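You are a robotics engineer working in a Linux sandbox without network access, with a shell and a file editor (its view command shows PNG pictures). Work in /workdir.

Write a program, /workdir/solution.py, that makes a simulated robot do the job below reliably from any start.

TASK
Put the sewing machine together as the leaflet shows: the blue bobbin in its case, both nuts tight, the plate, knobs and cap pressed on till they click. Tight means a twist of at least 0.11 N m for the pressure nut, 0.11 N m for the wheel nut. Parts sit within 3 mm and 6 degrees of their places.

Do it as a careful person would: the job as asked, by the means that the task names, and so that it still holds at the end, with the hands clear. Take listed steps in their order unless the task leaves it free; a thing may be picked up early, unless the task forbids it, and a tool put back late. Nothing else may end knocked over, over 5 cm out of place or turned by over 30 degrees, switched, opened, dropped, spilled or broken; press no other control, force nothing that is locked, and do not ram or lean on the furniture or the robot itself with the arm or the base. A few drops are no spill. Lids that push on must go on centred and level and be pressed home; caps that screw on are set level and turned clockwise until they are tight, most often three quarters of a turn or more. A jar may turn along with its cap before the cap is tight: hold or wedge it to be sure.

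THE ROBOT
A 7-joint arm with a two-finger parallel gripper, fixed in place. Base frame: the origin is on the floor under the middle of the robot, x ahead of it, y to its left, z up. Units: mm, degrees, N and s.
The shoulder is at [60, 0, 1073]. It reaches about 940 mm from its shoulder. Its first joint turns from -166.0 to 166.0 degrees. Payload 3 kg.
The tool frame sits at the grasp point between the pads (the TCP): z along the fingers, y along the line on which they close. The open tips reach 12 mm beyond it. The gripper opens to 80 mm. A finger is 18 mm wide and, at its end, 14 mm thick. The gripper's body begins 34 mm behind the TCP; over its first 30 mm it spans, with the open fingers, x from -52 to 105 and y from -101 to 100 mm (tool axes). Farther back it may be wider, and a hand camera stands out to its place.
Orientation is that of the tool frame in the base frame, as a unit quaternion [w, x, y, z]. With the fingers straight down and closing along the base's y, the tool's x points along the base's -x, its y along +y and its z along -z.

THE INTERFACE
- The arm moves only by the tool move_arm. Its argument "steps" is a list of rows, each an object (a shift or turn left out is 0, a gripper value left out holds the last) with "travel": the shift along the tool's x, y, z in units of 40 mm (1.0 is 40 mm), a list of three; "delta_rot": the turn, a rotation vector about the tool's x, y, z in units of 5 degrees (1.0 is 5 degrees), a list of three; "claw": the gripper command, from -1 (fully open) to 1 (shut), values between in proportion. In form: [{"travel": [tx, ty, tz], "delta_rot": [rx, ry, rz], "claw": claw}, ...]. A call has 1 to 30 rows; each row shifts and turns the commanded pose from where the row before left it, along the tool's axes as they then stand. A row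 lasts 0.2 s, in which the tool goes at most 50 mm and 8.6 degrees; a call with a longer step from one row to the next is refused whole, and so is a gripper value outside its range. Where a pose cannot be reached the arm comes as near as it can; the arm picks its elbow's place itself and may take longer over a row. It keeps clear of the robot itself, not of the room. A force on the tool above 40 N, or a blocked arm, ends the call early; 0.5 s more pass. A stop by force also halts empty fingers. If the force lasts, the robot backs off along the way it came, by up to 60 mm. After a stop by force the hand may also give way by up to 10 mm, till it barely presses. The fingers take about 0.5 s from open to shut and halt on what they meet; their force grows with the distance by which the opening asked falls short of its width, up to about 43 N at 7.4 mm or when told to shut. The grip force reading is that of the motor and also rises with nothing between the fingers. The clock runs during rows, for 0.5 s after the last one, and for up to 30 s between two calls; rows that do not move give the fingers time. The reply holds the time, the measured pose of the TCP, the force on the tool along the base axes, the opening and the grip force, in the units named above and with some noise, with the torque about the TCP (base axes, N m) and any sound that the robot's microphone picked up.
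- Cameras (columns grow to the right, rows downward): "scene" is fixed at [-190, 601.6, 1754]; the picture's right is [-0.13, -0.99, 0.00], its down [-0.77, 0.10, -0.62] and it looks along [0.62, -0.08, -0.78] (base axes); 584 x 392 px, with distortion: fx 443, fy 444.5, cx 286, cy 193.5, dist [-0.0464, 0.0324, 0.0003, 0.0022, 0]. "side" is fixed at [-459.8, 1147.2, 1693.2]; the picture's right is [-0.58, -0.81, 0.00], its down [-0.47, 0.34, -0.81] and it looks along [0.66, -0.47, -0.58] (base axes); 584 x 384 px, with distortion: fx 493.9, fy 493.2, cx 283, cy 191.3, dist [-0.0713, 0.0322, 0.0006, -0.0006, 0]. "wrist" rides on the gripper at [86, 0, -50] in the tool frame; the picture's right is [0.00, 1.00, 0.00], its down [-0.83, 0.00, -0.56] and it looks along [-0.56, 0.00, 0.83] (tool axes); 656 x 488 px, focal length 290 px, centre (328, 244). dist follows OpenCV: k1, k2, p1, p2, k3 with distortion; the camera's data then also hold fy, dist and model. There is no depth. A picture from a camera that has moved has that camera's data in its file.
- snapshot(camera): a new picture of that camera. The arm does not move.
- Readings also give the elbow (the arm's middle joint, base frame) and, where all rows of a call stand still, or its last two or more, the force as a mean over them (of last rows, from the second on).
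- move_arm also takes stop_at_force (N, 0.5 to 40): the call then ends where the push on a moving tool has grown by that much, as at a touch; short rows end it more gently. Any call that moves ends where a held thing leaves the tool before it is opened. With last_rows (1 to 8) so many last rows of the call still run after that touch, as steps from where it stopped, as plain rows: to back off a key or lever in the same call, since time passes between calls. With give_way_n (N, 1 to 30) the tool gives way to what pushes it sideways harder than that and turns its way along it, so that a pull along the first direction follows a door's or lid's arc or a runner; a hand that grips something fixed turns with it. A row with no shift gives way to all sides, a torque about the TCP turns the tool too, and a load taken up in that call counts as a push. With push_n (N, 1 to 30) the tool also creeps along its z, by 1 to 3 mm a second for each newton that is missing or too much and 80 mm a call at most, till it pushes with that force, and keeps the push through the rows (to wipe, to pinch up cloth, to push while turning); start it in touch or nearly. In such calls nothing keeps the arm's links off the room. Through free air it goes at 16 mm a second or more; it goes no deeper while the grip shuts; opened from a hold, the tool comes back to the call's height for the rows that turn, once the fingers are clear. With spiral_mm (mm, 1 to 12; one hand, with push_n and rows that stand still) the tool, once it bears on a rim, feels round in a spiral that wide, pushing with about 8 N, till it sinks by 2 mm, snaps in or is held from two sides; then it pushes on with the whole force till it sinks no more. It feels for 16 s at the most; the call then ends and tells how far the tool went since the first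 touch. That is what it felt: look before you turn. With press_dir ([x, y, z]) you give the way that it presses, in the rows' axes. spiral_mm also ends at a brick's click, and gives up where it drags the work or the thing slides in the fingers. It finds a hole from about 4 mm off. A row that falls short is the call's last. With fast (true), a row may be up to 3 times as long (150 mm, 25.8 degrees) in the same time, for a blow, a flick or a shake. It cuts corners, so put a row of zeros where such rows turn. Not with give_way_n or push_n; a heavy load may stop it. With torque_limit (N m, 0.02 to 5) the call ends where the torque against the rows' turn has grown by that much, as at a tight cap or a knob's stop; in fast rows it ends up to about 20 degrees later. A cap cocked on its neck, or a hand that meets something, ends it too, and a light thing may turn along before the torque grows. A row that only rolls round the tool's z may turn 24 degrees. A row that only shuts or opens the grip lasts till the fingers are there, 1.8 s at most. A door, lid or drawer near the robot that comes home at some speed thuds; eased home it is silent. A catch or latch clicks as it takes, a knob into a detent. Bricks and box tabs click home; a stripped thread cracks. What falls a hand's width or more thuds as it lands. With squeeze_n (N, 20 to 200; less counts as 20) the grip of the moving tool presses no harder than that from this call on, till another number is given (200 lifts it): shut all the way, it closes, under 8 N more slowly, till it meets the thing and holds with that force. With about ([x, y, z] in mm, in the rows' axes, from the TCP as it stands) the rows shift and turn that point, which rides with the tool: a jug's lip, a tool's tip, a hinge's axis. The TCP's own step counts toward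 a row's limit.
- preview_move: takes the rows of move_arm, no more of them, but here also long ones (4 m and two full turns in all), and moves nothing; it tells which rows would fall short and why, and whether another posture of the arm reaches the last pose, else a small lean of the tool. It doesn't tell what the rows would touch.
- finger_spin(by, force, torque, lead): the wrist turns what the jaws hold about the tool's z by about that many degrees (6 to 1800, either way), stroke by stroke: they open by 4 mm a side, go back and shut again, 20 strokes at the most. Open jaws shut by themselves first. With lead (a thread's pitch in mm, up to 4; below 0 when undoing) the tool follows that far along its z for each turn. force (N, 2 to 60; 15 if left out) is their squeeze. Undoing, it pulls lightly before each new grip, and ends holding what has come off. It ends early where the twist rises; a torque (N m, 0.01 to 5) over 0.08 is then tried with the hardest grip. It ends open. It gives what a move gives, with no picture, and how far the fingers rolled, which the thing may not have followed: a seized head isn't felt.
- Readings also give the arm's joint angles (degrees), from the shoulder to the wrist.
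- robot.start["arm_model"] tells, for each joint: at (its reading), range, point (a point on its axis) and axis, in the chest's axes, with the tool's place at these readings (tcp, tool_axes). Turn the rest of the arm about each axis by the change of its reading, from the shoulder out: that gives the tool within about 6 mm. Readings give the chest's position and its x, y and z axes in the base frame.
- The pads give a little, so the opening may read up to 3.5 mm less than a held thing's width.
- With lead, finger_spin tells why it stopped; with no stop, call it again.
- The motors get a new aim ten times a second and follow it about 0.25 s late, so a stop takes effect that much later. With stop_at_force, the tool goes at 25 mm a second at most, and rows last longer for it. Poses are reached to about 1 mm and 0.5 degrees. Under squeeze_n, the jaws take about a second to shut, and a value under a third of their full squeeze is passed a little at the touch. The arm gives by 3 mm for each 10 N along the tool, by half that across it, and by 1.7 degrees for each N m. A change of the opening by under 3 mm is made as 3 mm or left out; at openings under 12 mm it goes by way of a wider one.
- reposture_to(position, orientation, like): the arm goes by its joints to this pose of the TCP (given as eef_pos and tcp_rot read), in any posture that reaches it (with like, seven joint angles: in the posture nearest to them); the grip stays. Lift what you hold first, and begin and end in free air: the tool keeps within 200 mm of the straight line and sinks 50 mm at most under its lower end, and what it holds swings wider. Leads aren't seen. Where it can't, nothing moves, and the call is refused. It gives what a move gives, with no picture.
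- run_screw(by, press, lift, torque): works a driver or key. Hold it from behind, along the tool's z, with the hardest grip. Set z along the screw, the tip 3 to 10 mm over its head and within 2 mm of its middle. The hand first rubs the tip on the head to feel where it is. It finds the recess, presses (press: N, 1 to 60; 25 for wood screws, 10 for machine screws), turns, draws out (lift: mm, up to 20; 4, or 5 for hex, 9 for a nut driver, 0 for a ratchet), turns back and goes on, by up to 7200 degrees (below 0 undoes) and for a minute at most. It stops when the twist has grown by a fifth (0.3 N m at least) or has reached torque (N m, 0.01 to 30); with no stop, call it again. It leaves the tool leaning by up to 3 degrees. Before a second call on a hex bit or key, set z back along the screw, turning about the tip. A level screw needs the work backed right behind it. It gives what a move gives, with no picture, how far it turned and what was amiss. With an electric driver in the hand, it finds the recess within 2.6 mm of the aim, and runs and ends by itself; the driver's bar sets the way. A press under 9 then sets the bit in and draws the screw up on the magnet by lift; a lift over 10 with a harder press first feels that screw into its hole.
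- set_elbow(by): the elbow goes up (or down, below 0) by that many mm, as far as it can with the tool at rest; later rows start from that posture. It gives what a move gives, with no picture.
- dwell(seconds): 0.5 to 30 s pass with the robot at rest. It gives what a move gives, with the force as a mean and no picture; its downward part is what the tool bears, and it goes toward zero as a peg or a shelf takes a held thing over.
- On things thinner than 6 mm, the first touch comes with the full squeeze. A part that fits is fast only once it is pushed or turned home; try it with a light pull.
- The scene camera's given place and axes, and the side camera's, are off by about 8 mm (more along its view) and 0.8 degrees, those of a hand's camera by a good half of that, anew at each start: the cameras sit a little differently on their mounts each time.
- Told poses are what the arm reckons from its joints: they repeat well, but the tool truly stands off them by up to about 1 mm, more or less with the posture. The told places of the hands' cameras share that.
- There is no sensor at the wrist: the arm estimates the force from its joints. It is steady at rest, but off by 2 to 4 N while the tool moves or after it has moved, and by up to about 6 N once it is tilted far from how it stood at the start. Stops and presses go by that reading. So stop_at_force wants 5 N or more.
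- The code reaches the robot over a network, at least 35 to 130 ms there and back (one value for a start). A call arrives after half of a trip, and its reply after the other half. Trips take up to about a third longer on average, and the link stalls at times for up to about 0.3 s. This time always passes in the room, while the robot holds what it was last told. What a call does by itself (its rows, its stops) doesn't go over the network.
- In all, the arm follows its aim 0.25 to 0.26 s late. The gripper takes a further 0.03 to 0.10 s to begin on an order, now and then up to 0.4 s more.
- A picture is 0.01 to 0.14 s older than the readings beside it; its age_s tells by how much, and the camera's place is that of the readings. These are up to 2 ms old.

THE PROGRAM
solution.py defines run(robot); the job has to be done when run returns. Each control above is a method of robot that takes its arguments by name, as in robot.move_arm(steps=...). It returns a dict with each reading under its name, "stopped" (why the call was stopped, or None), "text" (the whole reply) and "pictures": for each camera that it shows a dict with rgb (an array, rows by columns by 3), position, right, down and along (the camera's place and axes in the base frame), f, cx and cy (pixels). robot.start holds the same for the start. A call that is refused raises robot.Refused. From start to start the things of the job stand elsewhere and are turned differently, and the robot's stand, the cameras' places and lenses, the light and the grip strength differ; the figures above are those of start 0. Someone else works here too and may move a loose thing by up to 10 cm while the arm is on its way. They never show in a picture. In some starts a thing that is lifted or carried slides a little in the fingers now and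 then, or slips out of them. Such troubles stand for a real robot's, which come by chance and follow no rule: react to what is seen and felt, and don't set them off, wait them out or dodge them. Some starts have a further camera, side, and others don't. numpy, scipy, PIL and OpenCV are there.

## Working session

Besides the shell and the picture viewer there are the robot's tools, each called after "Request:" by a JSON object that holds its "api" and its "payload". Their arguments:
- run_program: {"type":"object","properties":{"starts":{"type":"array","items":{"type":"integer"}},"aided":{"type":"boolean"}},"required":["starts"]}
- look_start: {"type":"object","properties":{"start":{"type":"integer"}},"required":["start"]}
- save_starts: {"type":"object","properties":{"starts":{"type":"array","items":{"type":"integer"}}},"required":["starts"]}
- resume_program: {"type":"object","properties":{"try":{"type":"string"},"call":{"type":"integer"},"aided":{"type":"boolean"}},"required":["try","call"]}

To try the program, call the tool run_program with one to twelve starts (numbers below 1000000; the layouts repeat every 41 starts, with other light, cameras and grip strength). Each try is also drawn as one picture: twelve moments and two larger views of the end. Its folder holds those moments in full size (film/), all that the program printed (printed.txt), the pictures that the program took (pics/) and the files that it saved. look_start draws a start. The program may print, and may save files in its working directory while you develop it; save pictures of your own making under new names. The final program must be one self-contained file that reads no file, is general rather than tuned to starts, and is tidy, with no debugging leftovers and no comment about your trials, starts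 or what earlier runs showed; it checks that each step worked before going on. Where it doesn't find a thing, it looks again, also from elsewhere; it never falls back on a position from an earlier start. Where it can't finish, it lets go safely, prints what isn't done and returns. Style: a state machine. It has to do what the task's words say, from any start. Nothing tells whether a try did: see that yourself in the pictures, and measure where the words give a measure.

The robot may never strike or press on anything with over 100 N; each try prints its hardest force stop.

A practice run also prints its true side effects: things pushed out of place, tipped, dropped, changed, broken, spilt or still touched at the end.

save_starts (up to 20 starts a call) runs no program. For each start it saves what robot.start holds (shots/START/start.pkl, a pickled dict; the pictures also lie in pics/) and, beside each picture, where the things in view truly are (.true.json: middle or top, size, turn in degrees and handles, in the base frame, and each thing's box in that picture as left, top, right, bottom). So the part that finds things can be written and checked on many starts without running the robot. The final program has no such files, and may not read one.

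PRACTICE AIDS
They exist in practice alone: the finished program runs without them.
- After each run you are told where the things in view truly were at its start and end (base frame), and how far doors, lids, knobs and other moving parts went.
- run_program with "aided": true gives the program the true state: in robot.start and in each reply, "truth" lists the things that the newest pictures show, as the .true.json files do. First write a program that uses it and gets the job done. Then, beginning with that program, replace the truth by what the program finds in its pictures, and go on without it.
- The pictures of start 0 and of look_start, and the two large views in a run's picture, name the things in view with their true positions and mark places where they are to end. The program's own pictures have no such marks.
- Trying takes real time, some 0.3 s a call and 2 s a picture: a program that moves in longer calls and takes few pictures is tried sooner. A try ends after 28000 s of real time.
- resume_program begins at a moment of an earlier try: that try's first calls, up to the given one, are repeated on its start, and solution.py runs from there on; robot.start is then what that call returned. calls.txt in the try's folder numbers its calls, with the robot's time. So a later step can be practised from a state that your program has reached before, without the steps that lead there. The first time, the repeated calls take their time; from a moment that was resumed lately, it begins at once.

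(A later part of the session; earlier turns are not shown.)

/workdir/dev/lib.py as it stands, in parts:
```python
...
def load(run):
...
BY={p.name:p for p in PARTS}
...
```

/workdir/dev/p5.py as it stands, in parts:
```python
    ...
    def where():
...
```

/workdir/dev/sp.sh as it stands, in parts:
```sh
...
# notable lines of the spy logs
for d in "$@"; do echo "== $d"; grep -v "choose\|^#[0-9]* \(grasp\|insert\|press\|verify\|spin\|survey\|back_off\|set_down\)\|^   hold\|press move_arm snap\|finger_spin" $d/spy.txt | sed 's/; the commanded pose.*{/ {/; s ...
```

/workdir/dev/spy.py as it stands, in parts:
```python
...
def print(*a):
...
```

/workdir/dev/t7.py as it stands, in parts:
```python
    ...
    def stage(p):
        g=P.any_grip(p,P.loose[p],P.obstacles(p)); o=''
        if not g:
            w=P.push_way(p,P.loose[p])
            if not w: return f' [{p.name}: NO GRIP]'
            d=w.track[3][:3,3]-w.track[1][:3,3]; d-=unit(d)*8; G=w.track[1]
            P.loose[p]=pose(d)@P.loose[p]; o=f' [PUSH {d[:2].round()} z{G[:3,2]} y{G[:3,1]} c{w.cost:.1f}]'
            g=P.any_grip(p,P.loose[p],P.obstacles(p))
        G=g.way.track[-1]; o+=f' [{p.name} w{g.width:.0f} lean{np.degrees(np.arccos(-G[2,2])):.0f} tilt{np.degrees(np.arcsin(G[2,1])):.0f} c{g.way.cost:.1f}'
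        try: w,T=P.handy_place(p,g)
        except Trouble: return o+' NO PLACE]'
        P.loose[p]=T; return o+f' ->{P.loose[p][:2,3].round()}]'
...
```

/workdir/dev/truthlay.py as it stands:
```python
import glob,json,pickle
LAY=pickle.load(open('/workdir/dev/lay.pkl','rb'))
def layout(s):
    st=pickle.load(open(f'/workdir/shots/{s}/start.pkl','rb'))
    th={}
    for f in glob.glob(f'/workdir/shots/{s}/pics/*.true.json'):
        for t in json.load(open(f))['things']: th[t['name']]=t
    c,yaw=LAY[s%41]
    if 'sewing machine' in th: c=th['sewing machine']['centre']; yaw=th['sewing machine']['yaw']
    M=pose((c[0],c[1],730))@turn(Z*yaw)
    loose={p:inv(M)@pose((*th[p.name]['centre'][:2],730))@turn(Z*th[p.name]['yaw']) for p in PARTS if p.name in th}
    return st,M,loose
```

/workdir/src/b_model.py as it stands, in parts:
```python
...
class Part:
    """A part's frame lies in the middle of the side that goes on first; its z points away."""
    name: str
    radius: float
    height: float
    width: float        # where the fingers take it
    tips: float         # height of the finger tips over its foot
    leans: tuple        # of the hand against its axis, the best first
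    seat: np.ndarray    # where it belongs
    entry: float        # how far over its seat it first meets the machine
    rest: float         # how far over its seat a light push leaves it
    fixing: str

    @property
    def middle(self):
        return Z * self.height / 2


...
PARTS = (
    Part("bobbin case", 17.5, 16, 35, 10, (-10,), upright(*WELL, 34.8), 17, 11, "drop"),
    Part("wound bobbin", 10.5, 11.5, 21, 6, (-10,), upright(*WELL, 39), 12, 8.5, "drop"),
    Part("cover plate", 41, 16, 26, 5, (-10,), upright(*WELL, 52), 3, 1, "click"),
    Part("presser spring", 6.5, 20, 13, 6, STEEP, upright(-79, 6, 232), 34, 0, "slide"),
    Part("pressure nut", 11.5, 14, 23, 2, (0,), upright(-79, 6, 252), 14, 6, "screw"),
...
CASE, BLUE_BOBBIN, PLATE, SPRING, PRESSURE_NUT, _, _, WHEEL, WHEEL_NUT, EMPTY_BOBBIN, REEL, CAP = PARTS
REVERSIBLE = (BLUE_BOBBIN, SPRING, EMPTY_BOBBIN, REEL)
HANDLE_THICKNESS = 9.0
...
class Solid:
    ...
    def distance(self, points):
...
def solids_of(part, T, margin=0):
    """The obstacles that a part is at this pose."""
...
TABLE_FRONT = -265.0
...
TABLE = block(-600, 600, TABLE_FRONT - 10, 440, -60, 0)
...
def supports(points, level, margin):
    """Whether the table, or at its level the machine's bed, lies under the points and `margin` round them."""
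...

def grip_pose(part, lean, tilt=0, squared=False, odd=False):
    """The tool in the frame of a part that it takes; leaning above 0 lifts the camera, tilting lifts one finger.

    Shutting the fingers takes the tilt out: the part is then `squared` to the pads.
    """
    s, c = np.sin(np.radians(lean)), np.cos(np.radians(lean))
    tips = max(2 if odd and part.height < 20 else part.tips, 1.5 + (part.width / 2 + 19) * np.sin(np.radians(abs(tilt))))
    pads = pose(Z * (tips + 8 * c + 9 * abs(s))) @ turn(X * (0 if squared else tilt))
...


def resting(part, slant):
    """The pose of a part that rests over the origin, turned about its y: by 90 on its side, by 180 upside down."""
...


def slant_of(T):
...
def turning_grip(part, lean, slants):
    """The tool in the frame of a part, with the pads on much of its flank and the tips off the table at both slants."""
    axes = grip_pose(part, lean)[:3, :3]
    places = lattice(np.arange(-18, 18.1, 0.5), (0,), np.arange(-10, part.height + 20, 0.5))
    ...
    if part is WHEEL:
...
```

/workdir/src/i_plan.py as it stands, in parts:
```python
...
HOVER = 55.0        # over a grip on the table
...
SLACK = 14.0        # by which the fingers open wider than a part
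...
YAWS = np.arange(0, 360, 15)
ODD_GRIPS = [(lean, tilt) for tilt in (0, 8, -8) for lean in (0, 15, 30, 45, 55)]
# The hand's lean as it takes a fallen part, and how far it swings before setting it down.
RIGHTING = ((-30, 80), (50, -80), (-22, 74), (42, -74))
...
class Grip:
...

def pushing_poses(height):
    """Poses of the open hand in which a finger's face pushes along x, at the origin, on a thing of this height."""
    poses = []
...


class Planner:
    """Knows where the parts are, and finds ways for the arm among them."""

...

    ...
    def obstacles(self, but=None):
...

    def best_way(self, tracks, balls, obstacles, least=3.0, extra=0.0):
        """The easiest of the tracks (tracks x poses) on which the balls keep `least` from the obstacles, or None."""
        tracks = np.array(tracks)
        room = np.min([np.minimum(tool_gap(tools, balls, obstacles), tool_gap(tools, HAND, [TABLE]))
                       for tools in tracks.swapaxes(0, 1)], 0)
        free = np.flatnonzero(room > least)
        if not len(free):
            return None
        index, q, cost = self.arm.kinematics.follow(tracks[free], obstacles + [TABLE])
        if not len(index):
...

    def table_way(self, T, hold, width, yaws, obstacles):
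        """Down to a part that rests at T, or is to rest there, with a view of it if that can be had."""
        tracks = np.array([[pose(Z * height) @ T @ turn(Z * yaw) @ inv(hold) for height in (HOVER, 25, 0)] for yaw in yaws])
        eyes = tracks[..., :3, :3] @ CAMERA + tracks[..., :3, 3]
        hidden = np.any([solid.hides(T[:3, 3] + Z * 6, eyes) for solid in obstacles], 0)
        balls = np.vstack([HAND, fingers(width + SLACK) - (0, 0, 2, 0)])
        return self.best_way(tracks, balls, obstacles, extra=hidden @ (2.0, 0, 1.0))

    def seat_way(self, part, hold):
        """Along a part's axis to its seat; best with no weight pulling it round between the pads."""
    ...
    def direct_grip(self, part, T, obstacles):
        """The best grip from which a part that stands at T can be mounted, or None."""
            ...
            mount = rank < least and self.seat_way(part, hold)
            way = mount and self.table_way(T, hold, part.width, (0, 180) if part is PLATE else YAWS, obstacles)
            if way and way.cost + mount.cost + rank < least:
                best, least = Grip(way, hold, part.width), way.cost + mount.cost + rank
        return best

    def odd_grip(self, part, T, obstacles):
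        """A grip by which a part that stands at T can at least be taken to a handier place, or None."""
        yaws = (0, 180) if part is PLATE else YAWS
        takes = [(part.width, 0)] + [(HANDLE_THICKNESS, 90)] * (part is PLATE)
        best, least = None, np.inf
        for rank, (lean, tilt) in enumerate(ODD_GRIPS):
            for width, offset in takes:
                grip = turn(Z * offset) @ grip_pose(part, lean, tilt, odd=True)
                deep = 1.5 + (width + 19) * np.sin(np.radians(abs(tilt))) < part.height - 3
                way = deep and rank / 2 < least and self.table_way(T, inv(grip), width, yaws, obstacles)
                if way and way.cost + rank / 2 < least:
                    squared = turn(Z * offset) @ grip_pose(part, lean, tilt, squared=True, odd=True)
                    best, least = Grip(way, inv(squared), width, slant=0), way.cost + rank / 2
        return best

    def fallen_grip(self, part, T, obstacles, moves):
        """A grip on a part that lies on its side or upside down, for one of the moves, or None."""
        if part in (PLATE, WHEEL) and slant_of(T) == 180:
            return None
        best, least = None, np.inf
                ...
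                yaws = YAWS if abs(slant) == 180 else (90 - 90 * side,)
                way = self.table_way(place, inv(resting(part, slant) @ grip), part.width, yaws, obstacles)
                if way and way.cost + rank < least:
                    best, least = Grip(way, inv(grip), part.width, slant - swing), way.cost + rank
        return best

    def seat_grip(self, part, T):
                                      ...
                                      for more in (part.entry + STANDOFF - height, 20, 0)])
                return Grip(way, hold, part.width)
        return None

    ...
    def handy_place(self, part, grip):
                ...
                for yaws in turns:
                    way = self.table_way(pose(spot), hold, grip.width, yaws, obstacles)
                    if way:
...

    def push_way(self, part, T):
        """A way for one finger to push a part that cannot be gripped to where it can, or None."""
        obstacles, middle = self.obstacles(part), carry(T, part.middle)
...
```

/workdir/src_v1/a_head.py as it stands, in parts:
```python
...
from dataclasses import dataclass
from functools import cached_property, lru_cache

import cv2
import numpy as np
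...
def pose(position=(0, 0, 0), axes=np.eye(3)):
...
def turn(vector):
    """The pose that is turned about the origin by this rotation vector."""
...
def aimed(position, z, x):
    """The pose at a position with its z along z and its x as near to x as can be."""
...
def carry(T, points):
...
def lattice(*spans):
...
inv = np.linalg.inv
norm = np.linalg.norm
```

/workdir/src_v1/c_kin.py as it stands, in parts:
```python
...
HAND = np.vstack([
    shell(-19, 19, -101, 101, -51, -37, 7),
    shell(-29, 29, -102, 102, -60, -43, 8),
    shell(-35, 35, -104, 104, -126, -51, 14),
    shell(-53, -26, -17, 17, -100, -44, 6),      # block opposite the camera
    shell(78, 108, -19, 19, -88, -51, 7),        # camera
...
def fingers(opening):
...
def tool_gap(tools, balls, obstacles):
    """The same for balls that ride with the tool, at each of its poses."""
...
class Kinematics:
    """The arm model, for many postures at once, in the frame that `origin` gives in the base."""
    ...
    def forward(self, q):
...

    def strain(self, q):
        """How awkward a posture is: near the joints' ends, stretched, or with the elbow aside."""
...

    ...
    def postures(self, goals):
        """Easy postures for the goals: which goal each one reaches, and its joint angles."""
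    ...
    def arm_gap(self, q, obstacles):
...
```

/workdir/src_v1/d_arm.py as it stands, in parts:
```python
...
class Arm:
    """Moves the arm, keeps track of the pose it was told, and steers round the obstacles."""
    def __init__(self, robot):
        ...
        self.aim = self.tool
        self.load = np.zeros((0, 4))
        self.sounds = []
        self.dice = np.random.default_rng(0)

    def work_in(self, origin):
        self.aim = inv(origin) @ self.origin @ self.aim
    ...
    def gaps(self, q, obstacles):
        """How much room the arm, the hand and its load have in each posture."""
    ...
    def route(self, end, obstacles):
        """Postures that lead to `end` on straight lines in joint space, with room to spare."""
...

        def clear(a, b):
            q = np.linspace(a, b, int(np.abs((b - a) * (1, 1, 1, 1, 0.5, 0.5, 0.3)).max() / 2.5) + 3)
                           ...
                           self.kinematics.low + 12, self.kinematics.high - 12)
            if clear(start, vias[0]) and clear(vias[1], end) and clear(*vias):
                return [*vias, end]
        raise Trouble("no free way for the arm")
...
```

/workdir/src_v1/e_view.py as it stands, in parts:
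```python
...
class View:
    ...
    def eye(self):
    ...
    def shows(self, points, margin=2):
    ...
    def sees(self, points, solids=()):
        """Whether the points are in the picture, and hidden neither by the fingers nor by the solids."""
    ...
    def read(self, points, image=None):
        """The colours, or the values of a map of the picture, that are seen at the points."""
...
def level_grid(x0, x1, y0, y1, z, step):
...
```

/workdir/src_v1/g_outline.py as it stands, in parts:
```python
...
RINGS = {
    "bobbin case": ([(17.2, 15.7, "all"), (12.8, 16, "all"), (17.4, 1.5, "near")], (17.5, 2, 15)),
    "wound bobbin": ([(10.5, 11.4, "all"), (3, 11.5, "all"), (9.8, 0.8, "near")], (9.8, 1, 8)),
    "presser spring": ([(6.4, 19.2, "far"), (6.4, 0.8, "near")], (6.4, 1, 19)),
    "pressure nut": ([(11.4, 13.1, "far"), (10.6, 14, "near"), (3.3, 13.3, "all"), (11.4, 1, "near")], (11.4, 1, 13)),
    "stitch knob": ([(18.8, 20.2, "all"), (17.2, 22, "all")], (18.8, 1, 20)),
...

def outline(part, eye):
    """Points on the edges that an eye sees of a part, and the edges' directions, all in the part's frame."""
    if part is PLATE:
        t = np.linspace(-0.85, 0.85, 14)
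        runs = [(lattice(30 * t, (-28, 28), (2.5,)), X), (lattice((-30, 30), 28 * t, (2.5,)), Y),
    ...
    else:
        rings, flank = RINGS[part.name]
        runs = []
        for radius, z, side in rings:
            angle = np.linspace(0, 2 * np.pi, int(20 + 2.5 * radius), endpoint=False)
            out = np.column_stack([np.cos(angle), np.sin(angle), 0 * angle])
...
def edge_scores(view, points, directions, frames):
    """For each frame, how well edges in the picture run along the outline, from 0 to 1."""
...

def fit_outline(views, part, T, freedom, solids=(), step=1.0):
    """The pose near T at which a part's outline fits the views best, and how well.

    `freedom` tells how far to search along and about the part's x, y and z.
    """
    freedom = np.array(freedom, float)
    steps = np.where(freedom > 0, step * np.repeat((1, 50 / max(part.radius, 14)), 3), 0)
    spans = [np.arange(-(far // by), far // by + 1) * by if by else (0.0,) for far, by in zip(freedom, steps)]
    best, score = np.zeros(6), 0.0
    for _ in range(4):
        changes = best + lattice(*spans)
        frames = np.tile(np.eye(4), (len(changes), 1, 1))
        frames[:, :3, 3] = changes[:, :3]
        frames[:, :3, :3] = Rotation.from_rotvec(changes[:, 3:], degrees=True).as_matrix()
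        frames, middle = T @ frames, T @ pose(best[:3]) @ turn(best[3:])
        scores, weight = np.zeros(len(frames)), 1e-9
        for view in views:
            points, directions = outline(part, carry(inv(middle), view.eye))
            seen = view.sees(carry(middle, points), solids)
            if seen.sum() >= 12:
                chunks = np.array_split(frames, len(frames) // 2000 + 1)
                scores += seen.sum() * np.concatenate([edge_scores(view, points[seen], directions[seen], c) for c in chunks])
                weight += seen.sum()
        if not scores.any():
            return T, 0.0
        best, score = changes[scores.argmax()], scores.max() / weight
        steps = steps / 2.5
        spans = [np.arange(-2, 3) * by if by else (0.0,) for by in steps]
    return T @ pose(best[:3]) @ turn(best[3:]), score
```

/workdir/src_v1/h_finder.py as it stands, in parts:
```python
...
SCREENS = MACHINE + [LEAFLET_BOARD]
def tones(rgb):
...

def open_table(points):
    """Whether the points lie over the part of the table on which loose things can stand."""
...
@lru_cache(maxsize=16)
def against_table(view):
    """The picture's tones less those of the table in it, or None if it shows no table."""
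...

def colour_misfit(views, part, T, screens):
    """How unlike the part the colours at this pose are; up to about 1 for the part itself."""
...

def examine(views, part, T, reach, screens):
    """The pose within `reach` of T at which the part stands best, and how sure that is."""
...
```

```bash
cd /workdir; grep -h "verify" runs/02[02]_*/spy.txt | grep -o "verify [a-z ]* \|shift.*true" | paste - - | sed 's/array//;s/np.float64//' | awk '{$1="";print}' | sort | uniq | awk 'NR%3==0' | head -30; grep -h "machine" runs/0*/printed.txt | head
```

```text
 bobbin case shift (([ 0.12, -0.29]), (-0.02)) true
 bobbin case shift (([-0.22, 0.35]), (0.02)) true
 bobbin case shift (([-0.24, 0.09]), (0.06)) true
 bobbin case shift (([0.33, 0.43]), (0.04)) true
 cover plate shift (([-0.06, 0. ]), (0.03)) true
 cover plate shift (([-0.15, 0.01]), (-0.02)) true
 cover plate shift (([-0.22, -0.14]), (0.07)) true
 empty bobbin shift (([ 0.14, -0.44]), (0.02)) true
 empty bobbin shift (([-0.35, 0.04]), (-0.01)) true
 hand wheel shift (([ 0.24, -0.41]), (0.03)) true
 hand wheel shift (([0.13, 0.16]), (-0.04)) true
 presser spring shift (([ 0.03, -0.08]), (0.0)) true
 presser spring shift (([ 0.24, -0.21]), (0.02)) true
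 presser spring shift (([-0.11, 0.26]), (0.02)) true
 pressure nut shift (([ 0.13, -0.18]), (0.02)) true
 pressure nut shift (([-0.09, 0.06]), (0.02)) true
 pressure nut shift (([0.12, 0.03]), (-0.02)) true
 reel cap shift (([-0.03, 0.11]), (0.0)) true
 stitch knob shift (([ 0.12, -0.33]), (-0.04)) true
 stitch knob shift (([ 0.37, -0.04]), (-0.02)) true
 stitch knob shift (([0.02, 0.08]), (-0.01)) true
 tension knob shift (([ 0.1 , -0.14]), (0.01)) true
 tension knob shift (([0.01, 0.06]), (-0.01)) true
 thread reel shift (([-0.1 , -0.26]), (-0.03)) true
 thread reel shift (([0.05, 0.21]), (-0.0)) true
 wheel nut shift (([ 0.3 , -0.53]), (-0.1)) true
 wheel nut shift (([0.19, 0.07]), (-0.04)) true
 wound bobbin shift (([-0.14, -0.1 ]), (-0.0)) true
 wound bobbin shift (([-0.16, -0.1 ]), (0.02)) true
 wound bobbin shift (([0.02, 0.04]), (0.03)) true
{'stopped': None, 'text': 'would fall short: row 1 (row 1: the arm is stretched; short by 730.0 mm and 0.0 degrees; no clear posture reaches the last pose from here)', 'would fall short': 'row 1 (row 1: the arm is stretched; short by 730.0 mm and 0.0 degrees; no clear posture reaches the last pose from here)', 'truth': [{'name': 'bobbin case', 'centre': [119.0, 477.0, 738.0], 'size': [35.0, 35.0, 16.0], 'yaw': -115.0, 'tilt': 0, 'foot_top_z': [730.0, 746.0]}, {'name': 'wound bobbin', 'centre': [275.0, 317.0, 736.0], 'size': [21.0, 21.0, 12.0], 'yaw': 88.0, 'tilt': 0, 'foot_top_z': [730.0, 741.0]}, {'name': 'presser spring', 'centre': [296.0, 188.0, 740.0], 'size': [13.0, 13.0, 20.0], 'yaw': 79.0, 'tilt': 0, 'foot_top_z': [730.0, 750.0]}, {'name': 'hand wheel', 'centre': [553.0, 122.0, 748.0], 'size': [104.0, 104.0, 36.0], 'yaw': -140.0, 'tilt': 0, 'foot_top_z': [730.0, 766.0]}, {'name': 'thread reel', 'centre': [409.0, 96.0,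 752.0], 'size': [31.0, 31.0, 44.0], 'yaw': 155.0, 'tilt': 0, 'foot_top_z': [730.0, 774.0]}, {'name': 'empty bobbin', 'centre': [201.0, 654.0, 736.0], 'size': [21.0, 21.0, 12.0], 'yaw': -79.0, 'tilt': 0, 'foot_top_z': [730.0, 741.0]}, {'name': 'cover plate', 'centre': [121.0, 624.0, 738.0], 'size': [60.0, 56.0, 16.0], 'yaw': -159.0, 'tilt': 0, 'foot_top_z': [730.0, 746.0]}, {'name': 'pressure nut', 'centre': [320.0, 235.0, 737.0], 'size': [23.0, 23.0, 14.0], 'yaw': 108.0, 'tilt': 0, 'foot_top_z': [730.0, 744.0]}, {'name': 'tension knob', 'centre': [257.0, 251.0, 740.0], 'size': [28.0, 28.0, 20.0], 'yaw': -166.0, 'tilt': 0, 'foot_top_z': [730.0, 750.0]}, {'name': 'stitch knob', 'centre': [678.0, 308.0, 741.0], 'size': [38.0, 38.0, 22.0], 'yaw': 118.0, 'tilt': 0, 'foot_top_z': [730.0, 752.0]}, {'name': 'wheel nut', 'centre': [569.0, -7.0, 738.0], 'size': [32.0, 32.0, 17.0], 'yaw': 54.0, 'tilt': 0, 'foot_top_z': [730.0, 747.0]}, {'name': 'reel cap', 'centre': [675.0, 189.0, 737.0], 'size': [26.0, 26.0, 15.0], 'yaw': -156.0, 'tilt': 0, 'foot_top_z': [730.0, 745.0]}, {'name': 'sewing machine', 'centre': [403.0, 410.0, 872.0], 'size': [410.0, 200.0, 284.0], 'yaw': -45.0, 'tilt': 0, 'foot_top_z': [730.0, 1014.0]}], 'pictures': {}}
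machine [580.57 515.55 729.62] -45.04 6 0.07 [-2.15 -2.32 -0.47 -0.35  0.01 -0.6  -0.04 -0.    0.  ] t 50.4
machine [616.04 479.79 730.45] -45.07 5 0.09 [-1.7   1.12 -5.47 -0.33 -0.05 -0.43  0.03  0.03 -0.08] t 50.4
machine [403.59 409.58 730.34] -44.98 7 0.11 [ 1.72 -1.72  6.14 -0.06 -0.13 -0.19 -0.04 -0.04  0.12] t 49.6
machine [403.63 409.33 730.43] -44.99 7 0.12 [ 2.06 -1.85  5.9  -0.07 -0.17 -0.24 -0.07 -0.03  0.08] t 49.9
machine [403.43 409.67 730.21] -44.95 7 0.13 [ 2.03 -0.51 13.1  -0.09 -0.09  0.25  0.05  0.01  0.08] t 51.5
machine [580.67 515.89 729.91] -44.92 6 0.09 [-2.36 -2.46 -0.54 -0.36  0.02 -0.73  0.02 -0.03 -0.02] t 50.4
machine [403.76 480.03 730.28] -45.02 7 0.1 [ 0.33  3.44 -5.95 -0.07 -0.15  0.01  0.   -0.01 -0.06] t 36.7
machine [475.05 552.12 728.34] -45.0 7 0.16 [-3.08 -5.7  -2.01 -0.56  0.41  0.43  0.06 -0.   -0.05] t 47.7
machine [404.24 621.58 730.45] -45.04 6 0.08 [-4.17 -4.13  1.34  0.48  0.55 -0.   -0.06 -0.02  0.03] t 37.5
```

```bash
cd /workdir; cat > dev/d7.py <<'EOF'
exec(open('/workdir/dev/lib.py').read())
class R:
    def __init__(s,st): s.start=st
for s,p in((3,BLUE_BOBBIN),(17,BLUE_BOBBIN),(9,WHEEL)):
    st,M,loose=layout(s); A=Arm(R(st)); A.work_in(M); P=Planner(A); P.loose=dict(loose); obs=P.obstacles(p); T=loose[p]; K=A.kinematics
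    res=[]; t0=time.time()
    for lean,tilt,aside,dx in lattice((15,20,25,30,40),(0,3,-3,6,-6),(0,13,-13,25,-25),(0,4,-4)):
        sl,stt=np.sin(np.radians(lean)),abs(np.sin(np.radians(tilt))); op=min(p.width+8+2*abs(aside),80)
        if p.width+6+2*abs(aside)>80: continue
        z=p.height-4-p.width/2*stt-dx*sl
        low=z-9*sl-(op/2+14)*stt
        if low<1.5: continue
        c=np.cos(np.radians(lean))
        G=pose((0,aside,z))@turn(X*tilt)@aimed((0,0,0),(sl,0,-c),(c,0,sl))@pose((0,0,-12)); G=pose(X*-dx)@G
        yaws=np.arange(0,360,5); tr=np.array([T@turn(Z*y)@G for y in yaws])
        room=np.minimum(tool_gap(tr,np.vstack([HAND,fingers(op)]),obs),tool_gap(tr,HAND,[TABLE]))
        ok=(room>2)&(norm(tr[:,:3,3]-210*tr[:,:3,2]-K.shoulder,axis=1)<719+88)
        if ok.any():
            i,q=K.postures(tr[ok])
            if len(i):
                ag=K.arm_gap(q,obs+[TABLE]); k=np.minimum(room[ok][i],ag-9).argmax()
                res.append((min(room[ok][i[k]],ag[k]-9),lean,tilt,aside,dx,yaws[ok][i[k]],ag[k],K.strain(q[k])))
    print(s,time.time()-t0); print(np.array(sorted(res,reverse=True)[:12]))
EOF
python3 dev/d7.py
```

```text
3 1.6314985752105713
[[  4.52  15.    -3.    25.     0.   215.    26.71   8.62]
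 [  3.13  20.    -3.    25.    -4.   225.    34.84   6.56]
 [  2.54  20.    -6.     0.    -4.   210.    20.43   7.57]
 [  1.5   20.    -3.    13.    -4.   215.    10.5    8.67]]
17 1.670820951461792
[[ 5.27 15.   -3.   13.   -4.   35.   25.46  4.02]
 [ 4.69 15.    0.   25.   -4.   40.   21.55  4.58]
 [ 4.6  15.   -3.   25.   -4.   25.   40.49  2.2 ]
 [ 4.11 15.    3.   25.   -4.   40.   15.16  7.9 ]
 [ 2.89 15.   -3.   13.    0.   30.   22.56  1.8 ]
 [ 2.63 15.   -3.   25.    0.   30.   30.18  1.05]
 [ 2.58 15.   -6.    0.   -4.   30.   25.21  5.09]
 [ 2.04 15.    0.   25.    0.   40.   19.09  3.81]]
9 6.248711109161377
[[ 31.47  40.    -6.    13.     4.   230.    40.47   6.77]
 [ 28.    40.    -6.     0.     4.   220.    37.     2.26]
 [ 27.49  40.    -6.   -13.     4.   225.    36.49   7.29]
 [ 26.84  40.    -6.    13.     0.   230.    35.84   7.33]
 [ 25.19  40.    -3.    13.     4.   220.    34.19   1.99]
 [ 23.21  40.    -3.   -13.     4.   205.    32.21   0.3 ]
 [ 22.86  40.    -3.     0.     4.   220.    31.86   2.95]
 [ 22.32  40.     0.     0.     4.   225.    31.32   7.19]
 [ 21.87  40.     6.   -13.     4.   195.    30.87   0.23]
 [ 21.82  40.     0.   -13.    -4.   195.    30.82   0.46]
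 [ 20.99  40.    -6.   -13.     0.   210.    29.99   0.74]
 [ 20.38  40.     0.   -13.     4.   200.    29.38   0.18]]
```

```bash
cd /workdir; python3 - <<'EOF'
def sub(f,a,b,n=1):
    s=open(f).read(); assert a in s,(f,a); open(f,'w').write(s.replace(a,b,n))
def cut(f,a,b,new=''):
    s=open(f).read(); i=s.index(a); j=s.index(b,i) if b else len(s); open(f,'w').write(s[:i]+new+s[j:]); return s[i:j]
f='src/i_plan.py'
k=cut(f,'def pushing_poses','class Planner')+cut(f,'\n    def push_way',None); open('dev/push_old.py','w').write(k)
sub(f,'ODD_GRIPS = [(lean, tilt) for tilt in (0, 8, -8) for lean in (0, 15, 30, 45, 55)]\n','''FINE_YAWS = np.arange(0, 360, 5)
PLAIN_PINCHES = lattice((0, 15, 30, 45, 55), (0,), (0,), (0,), (16,))
TIGHT_PINCHES = lattice((0, 12, 15, 18, 21, 25, 30, 35, 40, 48), (0, 3, -3, 6, -6), (0, 13, -13, 25, -25), (0, -4), (10, 4))
''')
sub(f,'''    width: float
    slant''','''    width: float
    opening: float
    slant''')
sub(f,'def table_way(self, T, hold, width, yaws, obstacles):','def table_way(self, T, hold, opening, yaws, obstacles):')
sub(f,'''        tracks = np.array([[pose(Z * height) @ T @ turn(Z * yaw) @ inv(hold) for height in (HOVER, 25, 0)] for yaw in yaws])
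''','''        goals = T @ np.array([turn(Z * yaw) for yaw in yaws]) @ inv(hold)
        tracks = np.array([pose(Z * height) for height in (HOVER, 25, 0)]) @ goals[:, None]
''')
sub(f,'fingers(width + SLACK) - (0, 0, 2, 0)','fingers(opening) - (0, 0, 2, 0)')
sub(f,'''        tracks = np.array(tracks)
        room = np.min([np.minimum(tool_gap(tools, balls, obstacles), tool_gap(tools, HAND, [TABLE]))
                       for tools in tracks.swapaxes(0, 1)], 0)
        free = np.flatnonzero(room > least)
        if not len(free):
            return None
''','''        tracks, room = np.array(tracks), np.full(len(tracks), np.inf)
        free = np.flatnonzero(self.arm.kinematics.within_reach(tracks).all(1))
        for tools in tracks.swapaxes(0, 1)[::-1]:
            if len(free):
                room[free] = np.min([room[free], tool_gap(tools[free], balls, obstacles), tool_gap(tools[free], HAND, [TABLE])], 0)
                free = free[room[free] > least]
        if not len(free):
            return None
''')
sub(f,'least=3.0, extra','least=2.5, extra')
sub(f,'self.table_way(T, hold, part.width, (0, 180)','self.table_way(T, hold, part.width + SLACK, (0, 180)')
sub(f,'Grip(way, hold, part.width), way','Grip(way, hold, part.width, part.width + SLACK), way')
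cut(f,'    def odd_grip','    def fallen_grip','''    def odd_grip(self, part, T, obstacles):
        """A grip by which a part that stands at T can at least be taken to a handier place, or None."""
        takes = [(part.width, 0)] + [(HANDLE_THICKNESS, 90)] * (part is PLATE)
        best, least = None, np.inf
        for pinches, yaws, slack in ((PLAIN_PINCHES, YAWS, SLACK), (TIGHT_PINCHES, FINE_YAWS, 8)):
            for (lean, tilt, aside, ahead, depth), (width, across) in product(pinches, takes):
                opening = width + slack + 2 * abs(aside)
                rank = lean / 30 + abs(tilt) / 10 + abs(aside) / 25 + abs(ahead) / 8 + 4 / depth
                poses = rank < least and opening <= 80 and pinch(part, width, opening, lean, tilt, aside, ahead, depth)
                if poses:
                    grip, squared = turn(Z * across) @ poses
                    way = self.table_way(T, inv(grip), opening, (0, 180) if part is PLATE else yaws, obstacles)
                    if way and way.cost + rank < least:
                        best, least = Grip(way, inv(squared), width, opening, slant=0), way.cost + rank
            if least < 7:
                break
        return best

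''')
sub(f,'@ grip), part.width, yaws, obstacles)','@ grip), part.width + SLACK, yaws, obstacles)')
sub(f,'Grip(way, inv(grip), part.width, slant - swing)','Grip(way, inv(grip), part.width, part.width + SLACK, slant - swing)')
sub(f,'return Grip(way, hold, part.width)','return Grip(way, hold, part.width, part.width + 8)')
sub(f,'hold, grip.width, yaws, obstacles)','hold, grip.width + SLACK, yaws, obstacles)')
f='src/b_model.py'
cut(f,'def grip_pose','def resting','''def leaning(lean):
    """The tool pointing down at the origin; leaning above 0 lifts the camera."""
    return turn(Y * -lean) @ aimed((0, 0, 0), -Z, X)


def grip_pose(part, lean):
    """The tool in the frame of a part that it takes."""
    return pose(Z * (part.tips + np.abs(leaning(lean)[2, [0, 2]]) @ (9, 8))) @ leaning(lean) @ pose(Z * -4)


def pinch(part, width, opening, lean, tilt, aside, ahead, depth):
    """The tool in the frame of a standing part, before and after the fingers shut on `depth` mm of it; or None.

    Tilting lifts one finger. Shutting takes the tilt out, and draws in a part that stands aside.
    """
    rise, roll = np.sin(np.radians([lean, abs(tilt)]))
    ground = max(part.tips, 1.5) if part in (PLATE, WHEEL) else 1.5
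    highest = part.height - width / 2 * roll - ahead * rise
    tips = max(highest - depth, ground + 9 * rise + (opening / 2 + 14) * roll)
    if highest - tips < 3.99:
        return None
    hand = leaning(lean) @ pose(Z * -12)
    return pose((-ahead, aside, tips)) @ turn(X * tilt) @ hand, pose((-ahead, 0, tips)) @ hand


''')
sub(f,'axes = grip_pose(part, lean)[:3, :3]','axes = leaning(lean)[:3, :3]')
sub('src/a_head.py','from functools import cached_property, lru_cache\n','from functools import cached_property, lru_cache\nfrom itertools import product\n')
f='src/c_kin.py'
sub(f,'''    def strain(self''','''    def within_reach(self, tools):
        """Whether the stretched arm can bring its wrist to where these tool poses need it."""
        toward = self.shoulder - tools[..., :3, 3] + 210 * tools[..., :3, 2]
        along = (toward * tools[..., :3, 2]).sum(-1)
        return np.hypot(along, np.sqrt((toward ** 2).sum(-1) - along ** 2) - 88) < 725

    def strain(self''')
EOF
python3 - <<'EOF'
exec(open('/workdir/dev/lib.py').read())
st,M,loose=layout(3); K=Kinematics(st,M)
print(carry(inv(K.tool),K.points[5]),leaning(30),aimed((0,0,0),(.5,0,-.866),(.866,0,.5)))
EOF
python3 - <<'EOF'
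s=open('/workdir/dev/t7.py').read()
i=s.index("        if not g:\n"); j=s.index("        G=g.way.track[-1]")
s=s[:i]+"        if not g: return f' [{p.name}: NO GRIP]'\n"+s[j:]
s=s.replace("w{g.width:.0f}","w{g.width:.0f}/{g.opening:.0f} z{G[2,3]:.0f}")
open('/workdir/dev/t7.py','w').write(s)
EOF
python3 dev/t7.py 3 17 4 9 0 7 27
```

```text
[  88.01   -0.04 -206.96] [[ 0.87  0.    0.5   0.  ]
 [ 0.   -1.    0.    0.  ]
 [ 0.5   0.   -0.87  0.  ]
 [ 0.    0.    0.    1.  ]] [[ 0.87  0.    0.5   0.  ]
 [ 0.   -1.    0.    0.  ]
 [ 0.5   0.   -0.87  0.  ]
 [ 0.    0.    0.    1.  ]]
 3 10:0 [wound bobbin w21/79 z20 lean18 tilt3 c9.3 ->[ 420. -210.]] 10:0 10:1 0:0 0:5 0:0 0:0 30:1(g0.5 c4) 0:0 0:0 0:0 15:0 t5
17 10:0 [wound bobbin w21/79 z20 lean15 tilt3 c5.9 ->[ 420. -210.]] 10:0 10:0 15:1 0:1 30:1 15:0 15:0(g-0.3 c4) 0:0 15:1 30:1 0:0 t8
 4 10:0 10:1 10:0 0:0 0:0 0:0 30:0 early [wheel nut: NO GRIP] 30:1(g-0.5 c4) [wheel nut: NO GRIP] 0:0 0:0 30:1 t22
 9 10:0 10:0 10:0 0:0 0:0 30:0 15:0 [hand wheel w34/48 z32 lean45 tilt0 c4.3 ->[-320. -168.]] 15:0(g-0.3 c3) 15:0 30:2 0:0 0:0 t5
 0 10:0 10:0 [cover plate w26/40 z20 lean30 tilt0 c0.7 ->[-420. -164.]] 10:1 0:0 0:1 30:1 15:0 30:1(g-0.3 c3) 40:1 15:0 0:0 30:1 t5
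 7 10:0 10:0 10:4 15:1 0:0 0:0 30:1 40:1(g-0.3 c3) 40:1 0:0 0:0 0:0 t3
27 10:0 10:0 [cover plate w26/40 z19 lean15 tilt0 c1.8 ->[-280. -179.]] 10:0 0:0 0:5 40:0 30:1 15:1(g0.0 c1) 0:0 0:1 0:0 0:0 t4
```

```bash
cd /workdir; sed -i 's/+ 210 \* tools/+ 207 * tools/; s/- 88) < 725/- 88) < 722/' src/c_kin.py; cat > dev/v1.py <<'EOF'
exec(open('/workdir/dev/lib.py').read())
import os
from collections import defaultdict
R=defaultdict(list)
for r in sorted(_g.glob('/workdir/runs/02[02]_*')):
    D,lens,V=load(os.path.basename(r))
    for k,v in enumerate(V):
        if v.name.startswith('verify') and V[k-1].name==v.name:
            m=[BY[n] for n in v.log['mounted']]
            for p in PARTS[:len(m)+1]:
                left=v.eye[0]<0
                if left!=(p.seat[0,3]<50): continue
                sol=[s for q in m if q is not p for s in solids_of(q,q.seat)]
                T,sc=fit_outline([v],p,p.seat@pose(Z*p.entry/2),(1,1,p.entry/2+3,0,0,0),sol if p is not m[-1] else ())
                R[p.name,'absent' if p not in m else 'new' if p is m[-1] else 'old'].append((sc,(inv(p.seat)@T)[2,3],colour_misfit([v],p,T,[])))
for p in PARTS:
    for k in('absent','new','old'):
        a=np.array(R[p.name,k])
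        if len(a): print(f'{p.name:15s}{k:7s}n{len(a):3d} score',a[:,0].min().round(2),a[:,0].max().round(2),'z',a[:,1].min().round(1),a[:,1].max().round(1),'col',a[:,2].min().round(1),a[:,2].max().round(1))
EOF
python3 dev/v1.py
```

```text
bobbin case    new    n 12 score 0.48 0.58 z -2.7 -0.7 col 1.6 1.7
bobbin case    old    n 56 score 0.17 0.57 z -3.1 20.7 col 1.6 2.1
wound bobbin   absent n 12 score 0.0 0.49 z 2.2 6.0 col 2.8 3.0
wound bobbin   new    n 11 score 0.7 0.78 z -1.0 4.2 col 1.8 1.9
wound bobbin   old    n 45 score 0.0 0.26 z 4.8 12.6 col 2.2 2.3
cover plate    absent n 11 score 0.17 0.31 z 1.4 6.7 col 2.3 2.5
cover plate    new    n 11 score 0.7 0.78 z -2.1 1.7 col 0.5 0.6
cover plate    old    n 34 score 0.7 0.78 z -3.0 2.7 col 0.5 0.6
presser spring absent n 11 score 0.22 0.33 z 19.2 20.0 col 1.0 1.3
presser spring new    n 10 score 0.46 0.61 z -1.7 0.2 col 0.9 1.3
presser spring old    n 24 score 0.47 0.61 z 15.4 16.6 col 8.4 9.3
pressure nut   absent n 10 score 0.21 0.26 z 6.4 8.3 col 3.4 3.8
pressure nut   new    n  7 score 0.52 0.59 z -1.0 0.1 col 1.2 1.4
pressure nut   old    n 17 score 0.51 0.6 z -1.2 -0.2 col 1.2 1.4
stitch knob    new    n  7 score 0.68 0.73 z 1.0 2.8 col 1.5 1.6
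stitch knob    old    n 17 score 0.68 0.73 z 0.5 3.7 col 1.4 1.6
tension knob   new    n  7 score 0.54 0.61 z -0.1 2.7 col 2.3 2.4
tension knob   old    n 10 score 0.52 0.62 z 0.2 3.2 col 2.3 2.4
hand wheel     new    n  6 score 0.29 0.37 z -0.6 2.6 col 1.7 2.6
hand wheel     old    n 11 score 0.4 0.5 z 1.3 2.7 col 1.8 2.5
wheel nut      absent n  6 score 0.0 0.06 z -2.1 5.5 col 1.1 9.0
wheel nut      new    n  6 score 0.0 0.36 z -1.0 5.5 col 1.3 9.0
wheel nut      old    n  5 score 0.0 0.37 z -0.8 5.5 col 1.2 9.0
empty bobbin   absent n  6 score 0.28 0.31 z -1.4 -0.3 col 0.8 1.2
empty bobbin   new    n  5 score 0.51 0.58 z -1.1 0.5 col 0.6 0.8
thread reel    new    n  5 score 0.59 0.69 z -0.1 0.9 col 0.5 0.8
thread reel    old    n  5 score 0.63 0.69 z -2.4 0.3 col 0.7 0.9
reel cap       absent n  5 score 0.0 0.24 z 6.1 12.1 col 1.9 9.0
reel cap       new    n  5 score 0.46 0.57 z -0.8 1.5 col 0.6 0.8
```

```bash
cd /workdir; python3 - <<'EOF'
def sub(f,a,b,n=1):
    s=open(f).read(); assert a in s,(f,a); open(f,'w').write(s.replace(a,b,n))
def cut(f,a,b,new=''):
    s=open(f).read(); i=s.index(a); j=s.index(b,i) if b else len(s); open(f,'w').write(s[:i]+new+s[j:]); return s[i:j]
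f='src/g_outline.py'
sub(f,'''}


def outline''','''}
# The circles of those parts whose underside looks different, with heights as when upside down.
UNDERSIDES = {
    "bobbin case": [(17.4, 16, "all"), (17.4, 0.5, "near")],
    "pressure nut": [(11.4, 14, "all"), (3.3, 14, "all"), (11.4, 1, "near")],
    "stitch knob": [(18.8, 22, "all"), (4.3, 22, "all"), (18.8, 2, "near")],
    "tension knob": [(13.8, 20, "all"), (4.3, 20, "all"), (13.8, 2, "near")],
    "hand wheel": [(52, 33, "all"), (43, 34, "all"), (6.3, 36, "all")],
    "wheel nut": [(15.8, 17, "all"), (6.3, 17, "all"), (15.8, 2, "near")],
    "reel cap": [(12.9, 15, "all"), (3.3, 15, "all"), (12.9, 2, "near")],
}


def outline''')
sub(f,'''        rings, flank = RINGS[part.name]
''','''        rings, flank = RINGS[part.name]
        if eye[2] < part.height / 2:
            rings = [(radius, part.height - z, side) for radius, z, side in UNDERSIDES.get(part.name, rings)]
''')
cut(f,'def fit_outline',None,'''def fit_outline(views, part, T, freedom, solids=(), step=1.0):
    """The pose near T at which a part's outline fits the views best, and how well: NaN if it is hidden.

    `freedom` tells how far to search along and about the part's x, y and z.
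    """
    def changed(changes):
        frames = np.tile(np.eye(4), (len(changes), 1, 1))
        frames[:, :3, 3] = changes[:, :3] + part.middle
        frames[:, :3, :3] = Rotation.from_rotvec(changes[:, 3:], degrees=True).as_matrix()
        return T @ frames @ pose(-part.middle)

    freedom = np.array(freedom, float)
    steps = np.where(freedom > 0, step * np.repeat((1, 50 / max(part.radius, 14)), 3), 0)
    spans = [np.arange(-(far // by), far // by + 1) * by if by else (0.0,) for far, by in zip(freedom, steps)]
    best, found, score = np.zeros(6), T, np.nan
    for _ in range(4):
        changes = best + lattice(*spans)
        frames = changed(changes)
        scores, weight = np.zeros(len(frames)), 0
        for view in views:
            points, directions = outline(part, carry(inv(found), view.eye))
            seen = view.sees(carry(found, points), solids)
            if seen.sum() >= 12:
                chunks = np.array_split(frames, len(frames) // 2000 + 1)
                scores += seen.sum() * np.concatenate([edge_scores(view, points[seen], directions[seen], c) for c in chunks])
                weight += seen.sum()
        if not weight:
            break
        best, found, score = changes[scores.argmax()], frames[scores.argmax()], scores.max() / weight
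        steps = steps / 2.5
        spans = [np.arange(-2, 3) * by if by else (0.0,) for by in steps]
    return found, score


def level_freedom(part, T, reach, spin=8):
    """The freedom of a part that rests at T to slide on what it rests on."""
    if slant_of(T) == 90:
        return 0, reach, reach, spin, 0, 0
    return reach, reach, 0, 0, 0, spin * (part is PLATE)
''')
f='src/h_finder.py'
cut(f,'def open_table','def colour_misfit','''def open_ground(points, level):
    """Whether the points lie over those parts of the table, or of the bed, on which loose things can rest."""
    return supports(points, level, 3) & np.all([solid.distance(points) > 5 for solid in SCREENS if solid.top > level + 1], 0)


@lru_cache(maxsize=32)
def against_ground(view, level=0):
    """The picture's tones less those of the table or the bed in it, or None if it does not show that."""
    points = level_grid(-570, 570, TABLE_FRONT, -TABLE_FRONT, level + 1, 12).reshape(-1, 3)
    points = points[open_ground(points, level) & view.sees(points, SCREENS)]
    image = tones(cv2.GaussianBlur(view.rgb, (0, 0), 0.7))
    return image - np.median(view.read(points, image), 0) if len(points) > 20 else None


def oddness(views, points, screens, level=0):
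    """How unlike the ground the points look in the view where they do least: about 1 on a thing, NaN if unseen."""
    least = np.full(len(points), np.nan)
    for view in views:
        if against_ground(view, level) is not None:
            asked = np.flatnonzero(view.shows(points) & ~(least < 0.5))
            seen = asked[view.sees(points[asked], screens)]
            odd = norm(view.read(points[seen], against_ground(view, level)) / (0.09, 0.09, 0.7), axis=-1)
            least[seen] = np.fmin(least[seen], odd)
    return least


def blobs(views, screens, level=0):
    """The middle and the radius of each thing that the views show on the table or on the bed."""
    points = level_grid(-570, 570, TABLE_FRONT, -TABLE_FRONT, level + 6, 2)
    ground = open_ground(points, level)
    odd = np.zeros(ground.shape, np.float32)
    odd[ground] = np.nan_to_num(oddness(views, points[ground], screens, level))
    found = cv2.GaussianBlur(np.minimum(odd, 1.5), (0, 0), 1) > 0.75
    depth = cv2.GaussianBlur(cv2.distanceTransform(found.astype(np.uint8), cv2.DIST_L2, 5), (0, 0), 0.6) * 2
    things = []
    while depth.max() > 2.2 and len(things) < 30:
        cell = np.unravel_index(depth.argmax(), depth.shape)
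        things.append((points[cell] - Z * 6, depth[cell]))
        depth[norm(points - points[cell], axis=-1) < 1.4 * depth[cell] + 9] = 0
    return things


def could_be(part, radius):
    """Whether a blob of this radius can be the part."""
    return 0.45 * min(part.radius, part.height) - 2 < radius < 1.3 * part.radius + 8


''')
sub(f,'against_table(view)','against_ground(view)',9)
cut(f,'def examine',None,'''def seeing(views, place, screens):
    """The three views that show a place from nearest."""
    views = [view for view in views if view.sees(place[None] + Z * 8, screens)[0]]
    return sorted(views, key=lambda view: norm(view.eye - place))[:3]


def find_parts(views, parts, screens):
    """The poses of those of the parts that the views show standing on the table."""
    things = blobs(views, screens)
    poses, scores = {}, np.zeros((len(things), len(parts)))
    for (i, (place, radius)), (k, part) in product(enumerate(things), enumerate(parts)):
        if could_be(part, radius):
            near, reach = seeing(views, place, screens), 6 + part.height / 4 + part.radius / 6
            poses[i, k], score = fit_outline(near, part, pose(place), level_freedom(part, np.eye(4), reach, 90), screens, 1.5)
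            scores[i, k] = np.nan_to_num(score) / (1 + (colour_misfit(near, part, poses[i, k], screens) / 2) ** 2)
    pairs = zip(*linear_sum_assignment(scores ** 2, maximize=True))
    return {parts[k]: poses[i, k] for i, k in pairs if scores[i, k] > 0.3}


def stances(views, part, place, screens):
    """How well a part fits the views near a place, and its pose, in each of the ways that it can rest; the best first."""
    ways = [resting(part, 0)]
    if part not in REVERSIBLE:
        ways.append(resting(part, 180))
    if part is not PLATE:
        ways += [turn(Z * yaw) @ resting(part, 90) for yaw in range(0, 180 if part in REVERSIBLE else 360, 15)]
    fits = []
    for way in ways:
        freedom = level_freedom(part, way, 8 + part.height / 4 + part.radius / 6, 90 if part is PLATE else 6)
        T, score = fit_outline(views, part, pose(place) @ way, freedom, screens, 1.5)
        fits.append((np.nan_to_num(score), T))
    return sorted(fits, key=lambda fit: -fit[0])
''')
f='src/d_arm.py'
sub(f,'''        self.load = np.zeros((0, 4))
''','''        self.unload()
''')
sub(f,'''    def work_in(self''','''    def unload(self):
        self.load = np.zeros((0, 4))    # balls round what the hand holds
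        self.lever = np.zeros(3)        # the direction in which its weight must not pull

    def work_in(self''')
cut(f,'        def clear(a, b):','        lift = ','''        def clear(a, b, lenience):
            q = np.linspace(a, b, int(np.abs((b - a) * (1, 1, 1, 1, 0.5, 0.5, 0.3)).max() / 2.5) + 3)
            tools = self.kinematics.forward(q)
            if np.abs(tools[:, 2, :3] @ self.lever).max() > 0.52 + lenience:
                return False
            away = norm(tools[:, None, :3, 3] - places, axis=2)
            wanted = np.minimum((np.minimum(room * 0.7, room - 1) + away * 0.15).min(1), 35)
            return all((self.gaps(q[k::4], obstacles) >= wanted[k::4]).all() for k in (2, 0, 1, 3) if k < len(q))

        if clear(start, end, 0):
            return [end]
''')
sub(f,'''            if clear(start, vias[0]) and clear(vias[1], end) and clear(*vias):
''','''            if all(clear(a, b, spread / 40) for a, b in ((start, vias[0]), (vias[1], end), vias)):
''')
EOF
cat > dev/r1.py <<'EOF'
exec(open('/workdir/dev/lib.py').read())
class R:
    def __init__(s,st): s.start=st
for s in map(int,sys.argv[1:]):
    st,M,loose=layout(s); A=Arm(R(st)); A.work_in(M); P=Planner(A); P.loose=dict(loose); K=A.kinematics; out=f'{s:2d}'
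    A.reading=dict(st)
    for p in PARTS:
        g=P.direct_grip(p,P.loose[p],P.obstacles(p)); del P.loose[p]
        if g:
            A.reading['joint angles']=g.way.joints; A.reading['grip_width']=p.width
            A.load=np.array([[*carry(g.hold,p.middle),np.hypot(p.radius,p.height/2)]]); A.lever=g.hold[:3,0]*(p is WHEEL)
            w=P.seat_way(p,g.hold); t=time.time()
            try: r=[g.way.joints]+A.route(w.joints,P.obstacles()+[TABLE])
            except Trouble: out+=' NOROUTE'; P.mounted.append(p); continue
            t=time.time()-t
            q=np.vstack([np.linspace(a,b,20) for a,b in zip(r,r[1:])]); T=K.forward(q)
            legs=sum(int(np.ceil(np.abs((b-a)/(40,30,40,40,60,60,150)).max())) for a,b in zip(r,r[1:]))
            out+=f' {legs}{"v" if len(r)>2 else ""}:{T[:,2,3].max()-max(T[0,2,3],T[-1,2,3]):.0f}'+(f' Y{T[:,1,3].min():.0f}' if T[:,1,3].min()<-250 else '')+(f' t{t:.1f}' if t>0.8 else '')+(f' g{np.abs(T[:,2,:3]@A.lever).max():.2f}' if p is WHEEL else '')
            A.reading['joint angles']=w.joints
        P.mounted.append(p)
    print(out,flush=True)
EOF
(python3 dev/r1.py 0 1 2 3 5 6 7 8 9 10 > /tmp/a.txt & python3 dev/r1.py 11 12 13 14 15 16 18 19 20 21 >/tmp/b.txt; wait); cat /tmp/a.txt /tmp/b.txt
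```

```text
 0 3v:149 4v:211 3v:156 3v:114 2:0 5v:64 4v:162 g0.51 3v:129 NOROUTE 3v:117 3v:169
 1 3v:141 1:0 3v:144 3v:80 4v:165 4v:49 3v:74 4v:43 g0.91 2:0 3v:258 3v:50 3v:38
 2 3v:157 3v:94 3v:149 4v:91 3v:59 5v:61 5v:32 4v:73 g0.50 5v:576 3v:47 5v:253 Y-327 3v:103
 3 4v:299 3v:189 4v:78 3v:62 3v:58 6v:487 4v:115 g0.50 4v:8 3v:186 3v:65 4v:2
 5 3v:146 3v:113 3v:64 3v:175 2:0 4v:61 4v:110 g0.30 3v:59 3v:163 3v:121 3v:92
 6 3v:130 3v:144 4v:145 3v:78 3v:138 2:0 4v:55 5v:369 g0.77 4v:53 3v:113 3v:166 4v:148
 7 4v:180 1:0 4v:253 3v:52 3v:114 4v:58 1:0 4v:140 g1.00 4v:121 3v:84 3v:61 3v:369
 8 3v:105 1:0 3v:97 3v:111 3v:65 4v:87 3v:44 4v:33 g0.94 1:0 3v:74 4v:96 3v:51
 9 3v:168 3v:99 3v:180 3v:80 4v:138 5v:353 4v:16 6v:179 3v:42 3v:187 3v:66
10 3v:152 3v:103 3v:190 4v:570 4v:50 4v:97 5v:237 3v:159 g0.26 4v:319 3v:65 4v:98 4v:290
11 3v:166 1:0 3v:80 3v:51 3v:33 4v:75 5v:342 4v:119 g0.18 6v:313 3v:162 3v:91 3v:139
12 3v:154 3v:137 3v:122 3v:110 3v:124 4v:83 4v:13 4v:52 g0.26 3v:42 3v:182 3v:96 5v:357 Y-293
13 5v:303 Y-252 3v:97 3v:73 3v:57 3v:164 3:0 2:0 3v:106 g0.13 NOROUTE 3v:115 3v:60 3v:26
14 3v:145 1:0 3v:188 3v:109 3v:119 4v:46 3v:189 4v:202 g0.82 4v:204 4v:173 3v:35 3v:58
15 3v:185 3v:137 3v:118 3v:39 3v:98 3v:128 4v:100 3v:78 g0.34 3v:7 3v:55 4v:127 3v:49
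16 1:0 1:0 3v:135 3v:120 4v:121 3v:0 3v:23 4v:334 g0.91 4v:0 3v:183 4v:96 3v:125
18 3v:144 3v:290 3v:84 3v:129 3v:253 4v:40 3v:40 3v:123 g0.86 3v:147 3v:157 3v:52 3v:177
19 3v:165 1:0 3v:128 3v:62 5v:171 4v:74 2:0 5v:592 g0.98 3v:116 3v:73 4v:257 Y-258 3v:102
20 3v:157 3v:83 4v:149 4v:113 3v:45 5v:10 5v:315 Y-309 3v:13 g0.50 4v:183 3v:192 3v:88 3v:84
21 1:0 1:0 4v:156 3v:57 3v:150 4v:59 4v:25 3v:102 g0.37 3v:117 4v:178 3v:59 3v:96
```

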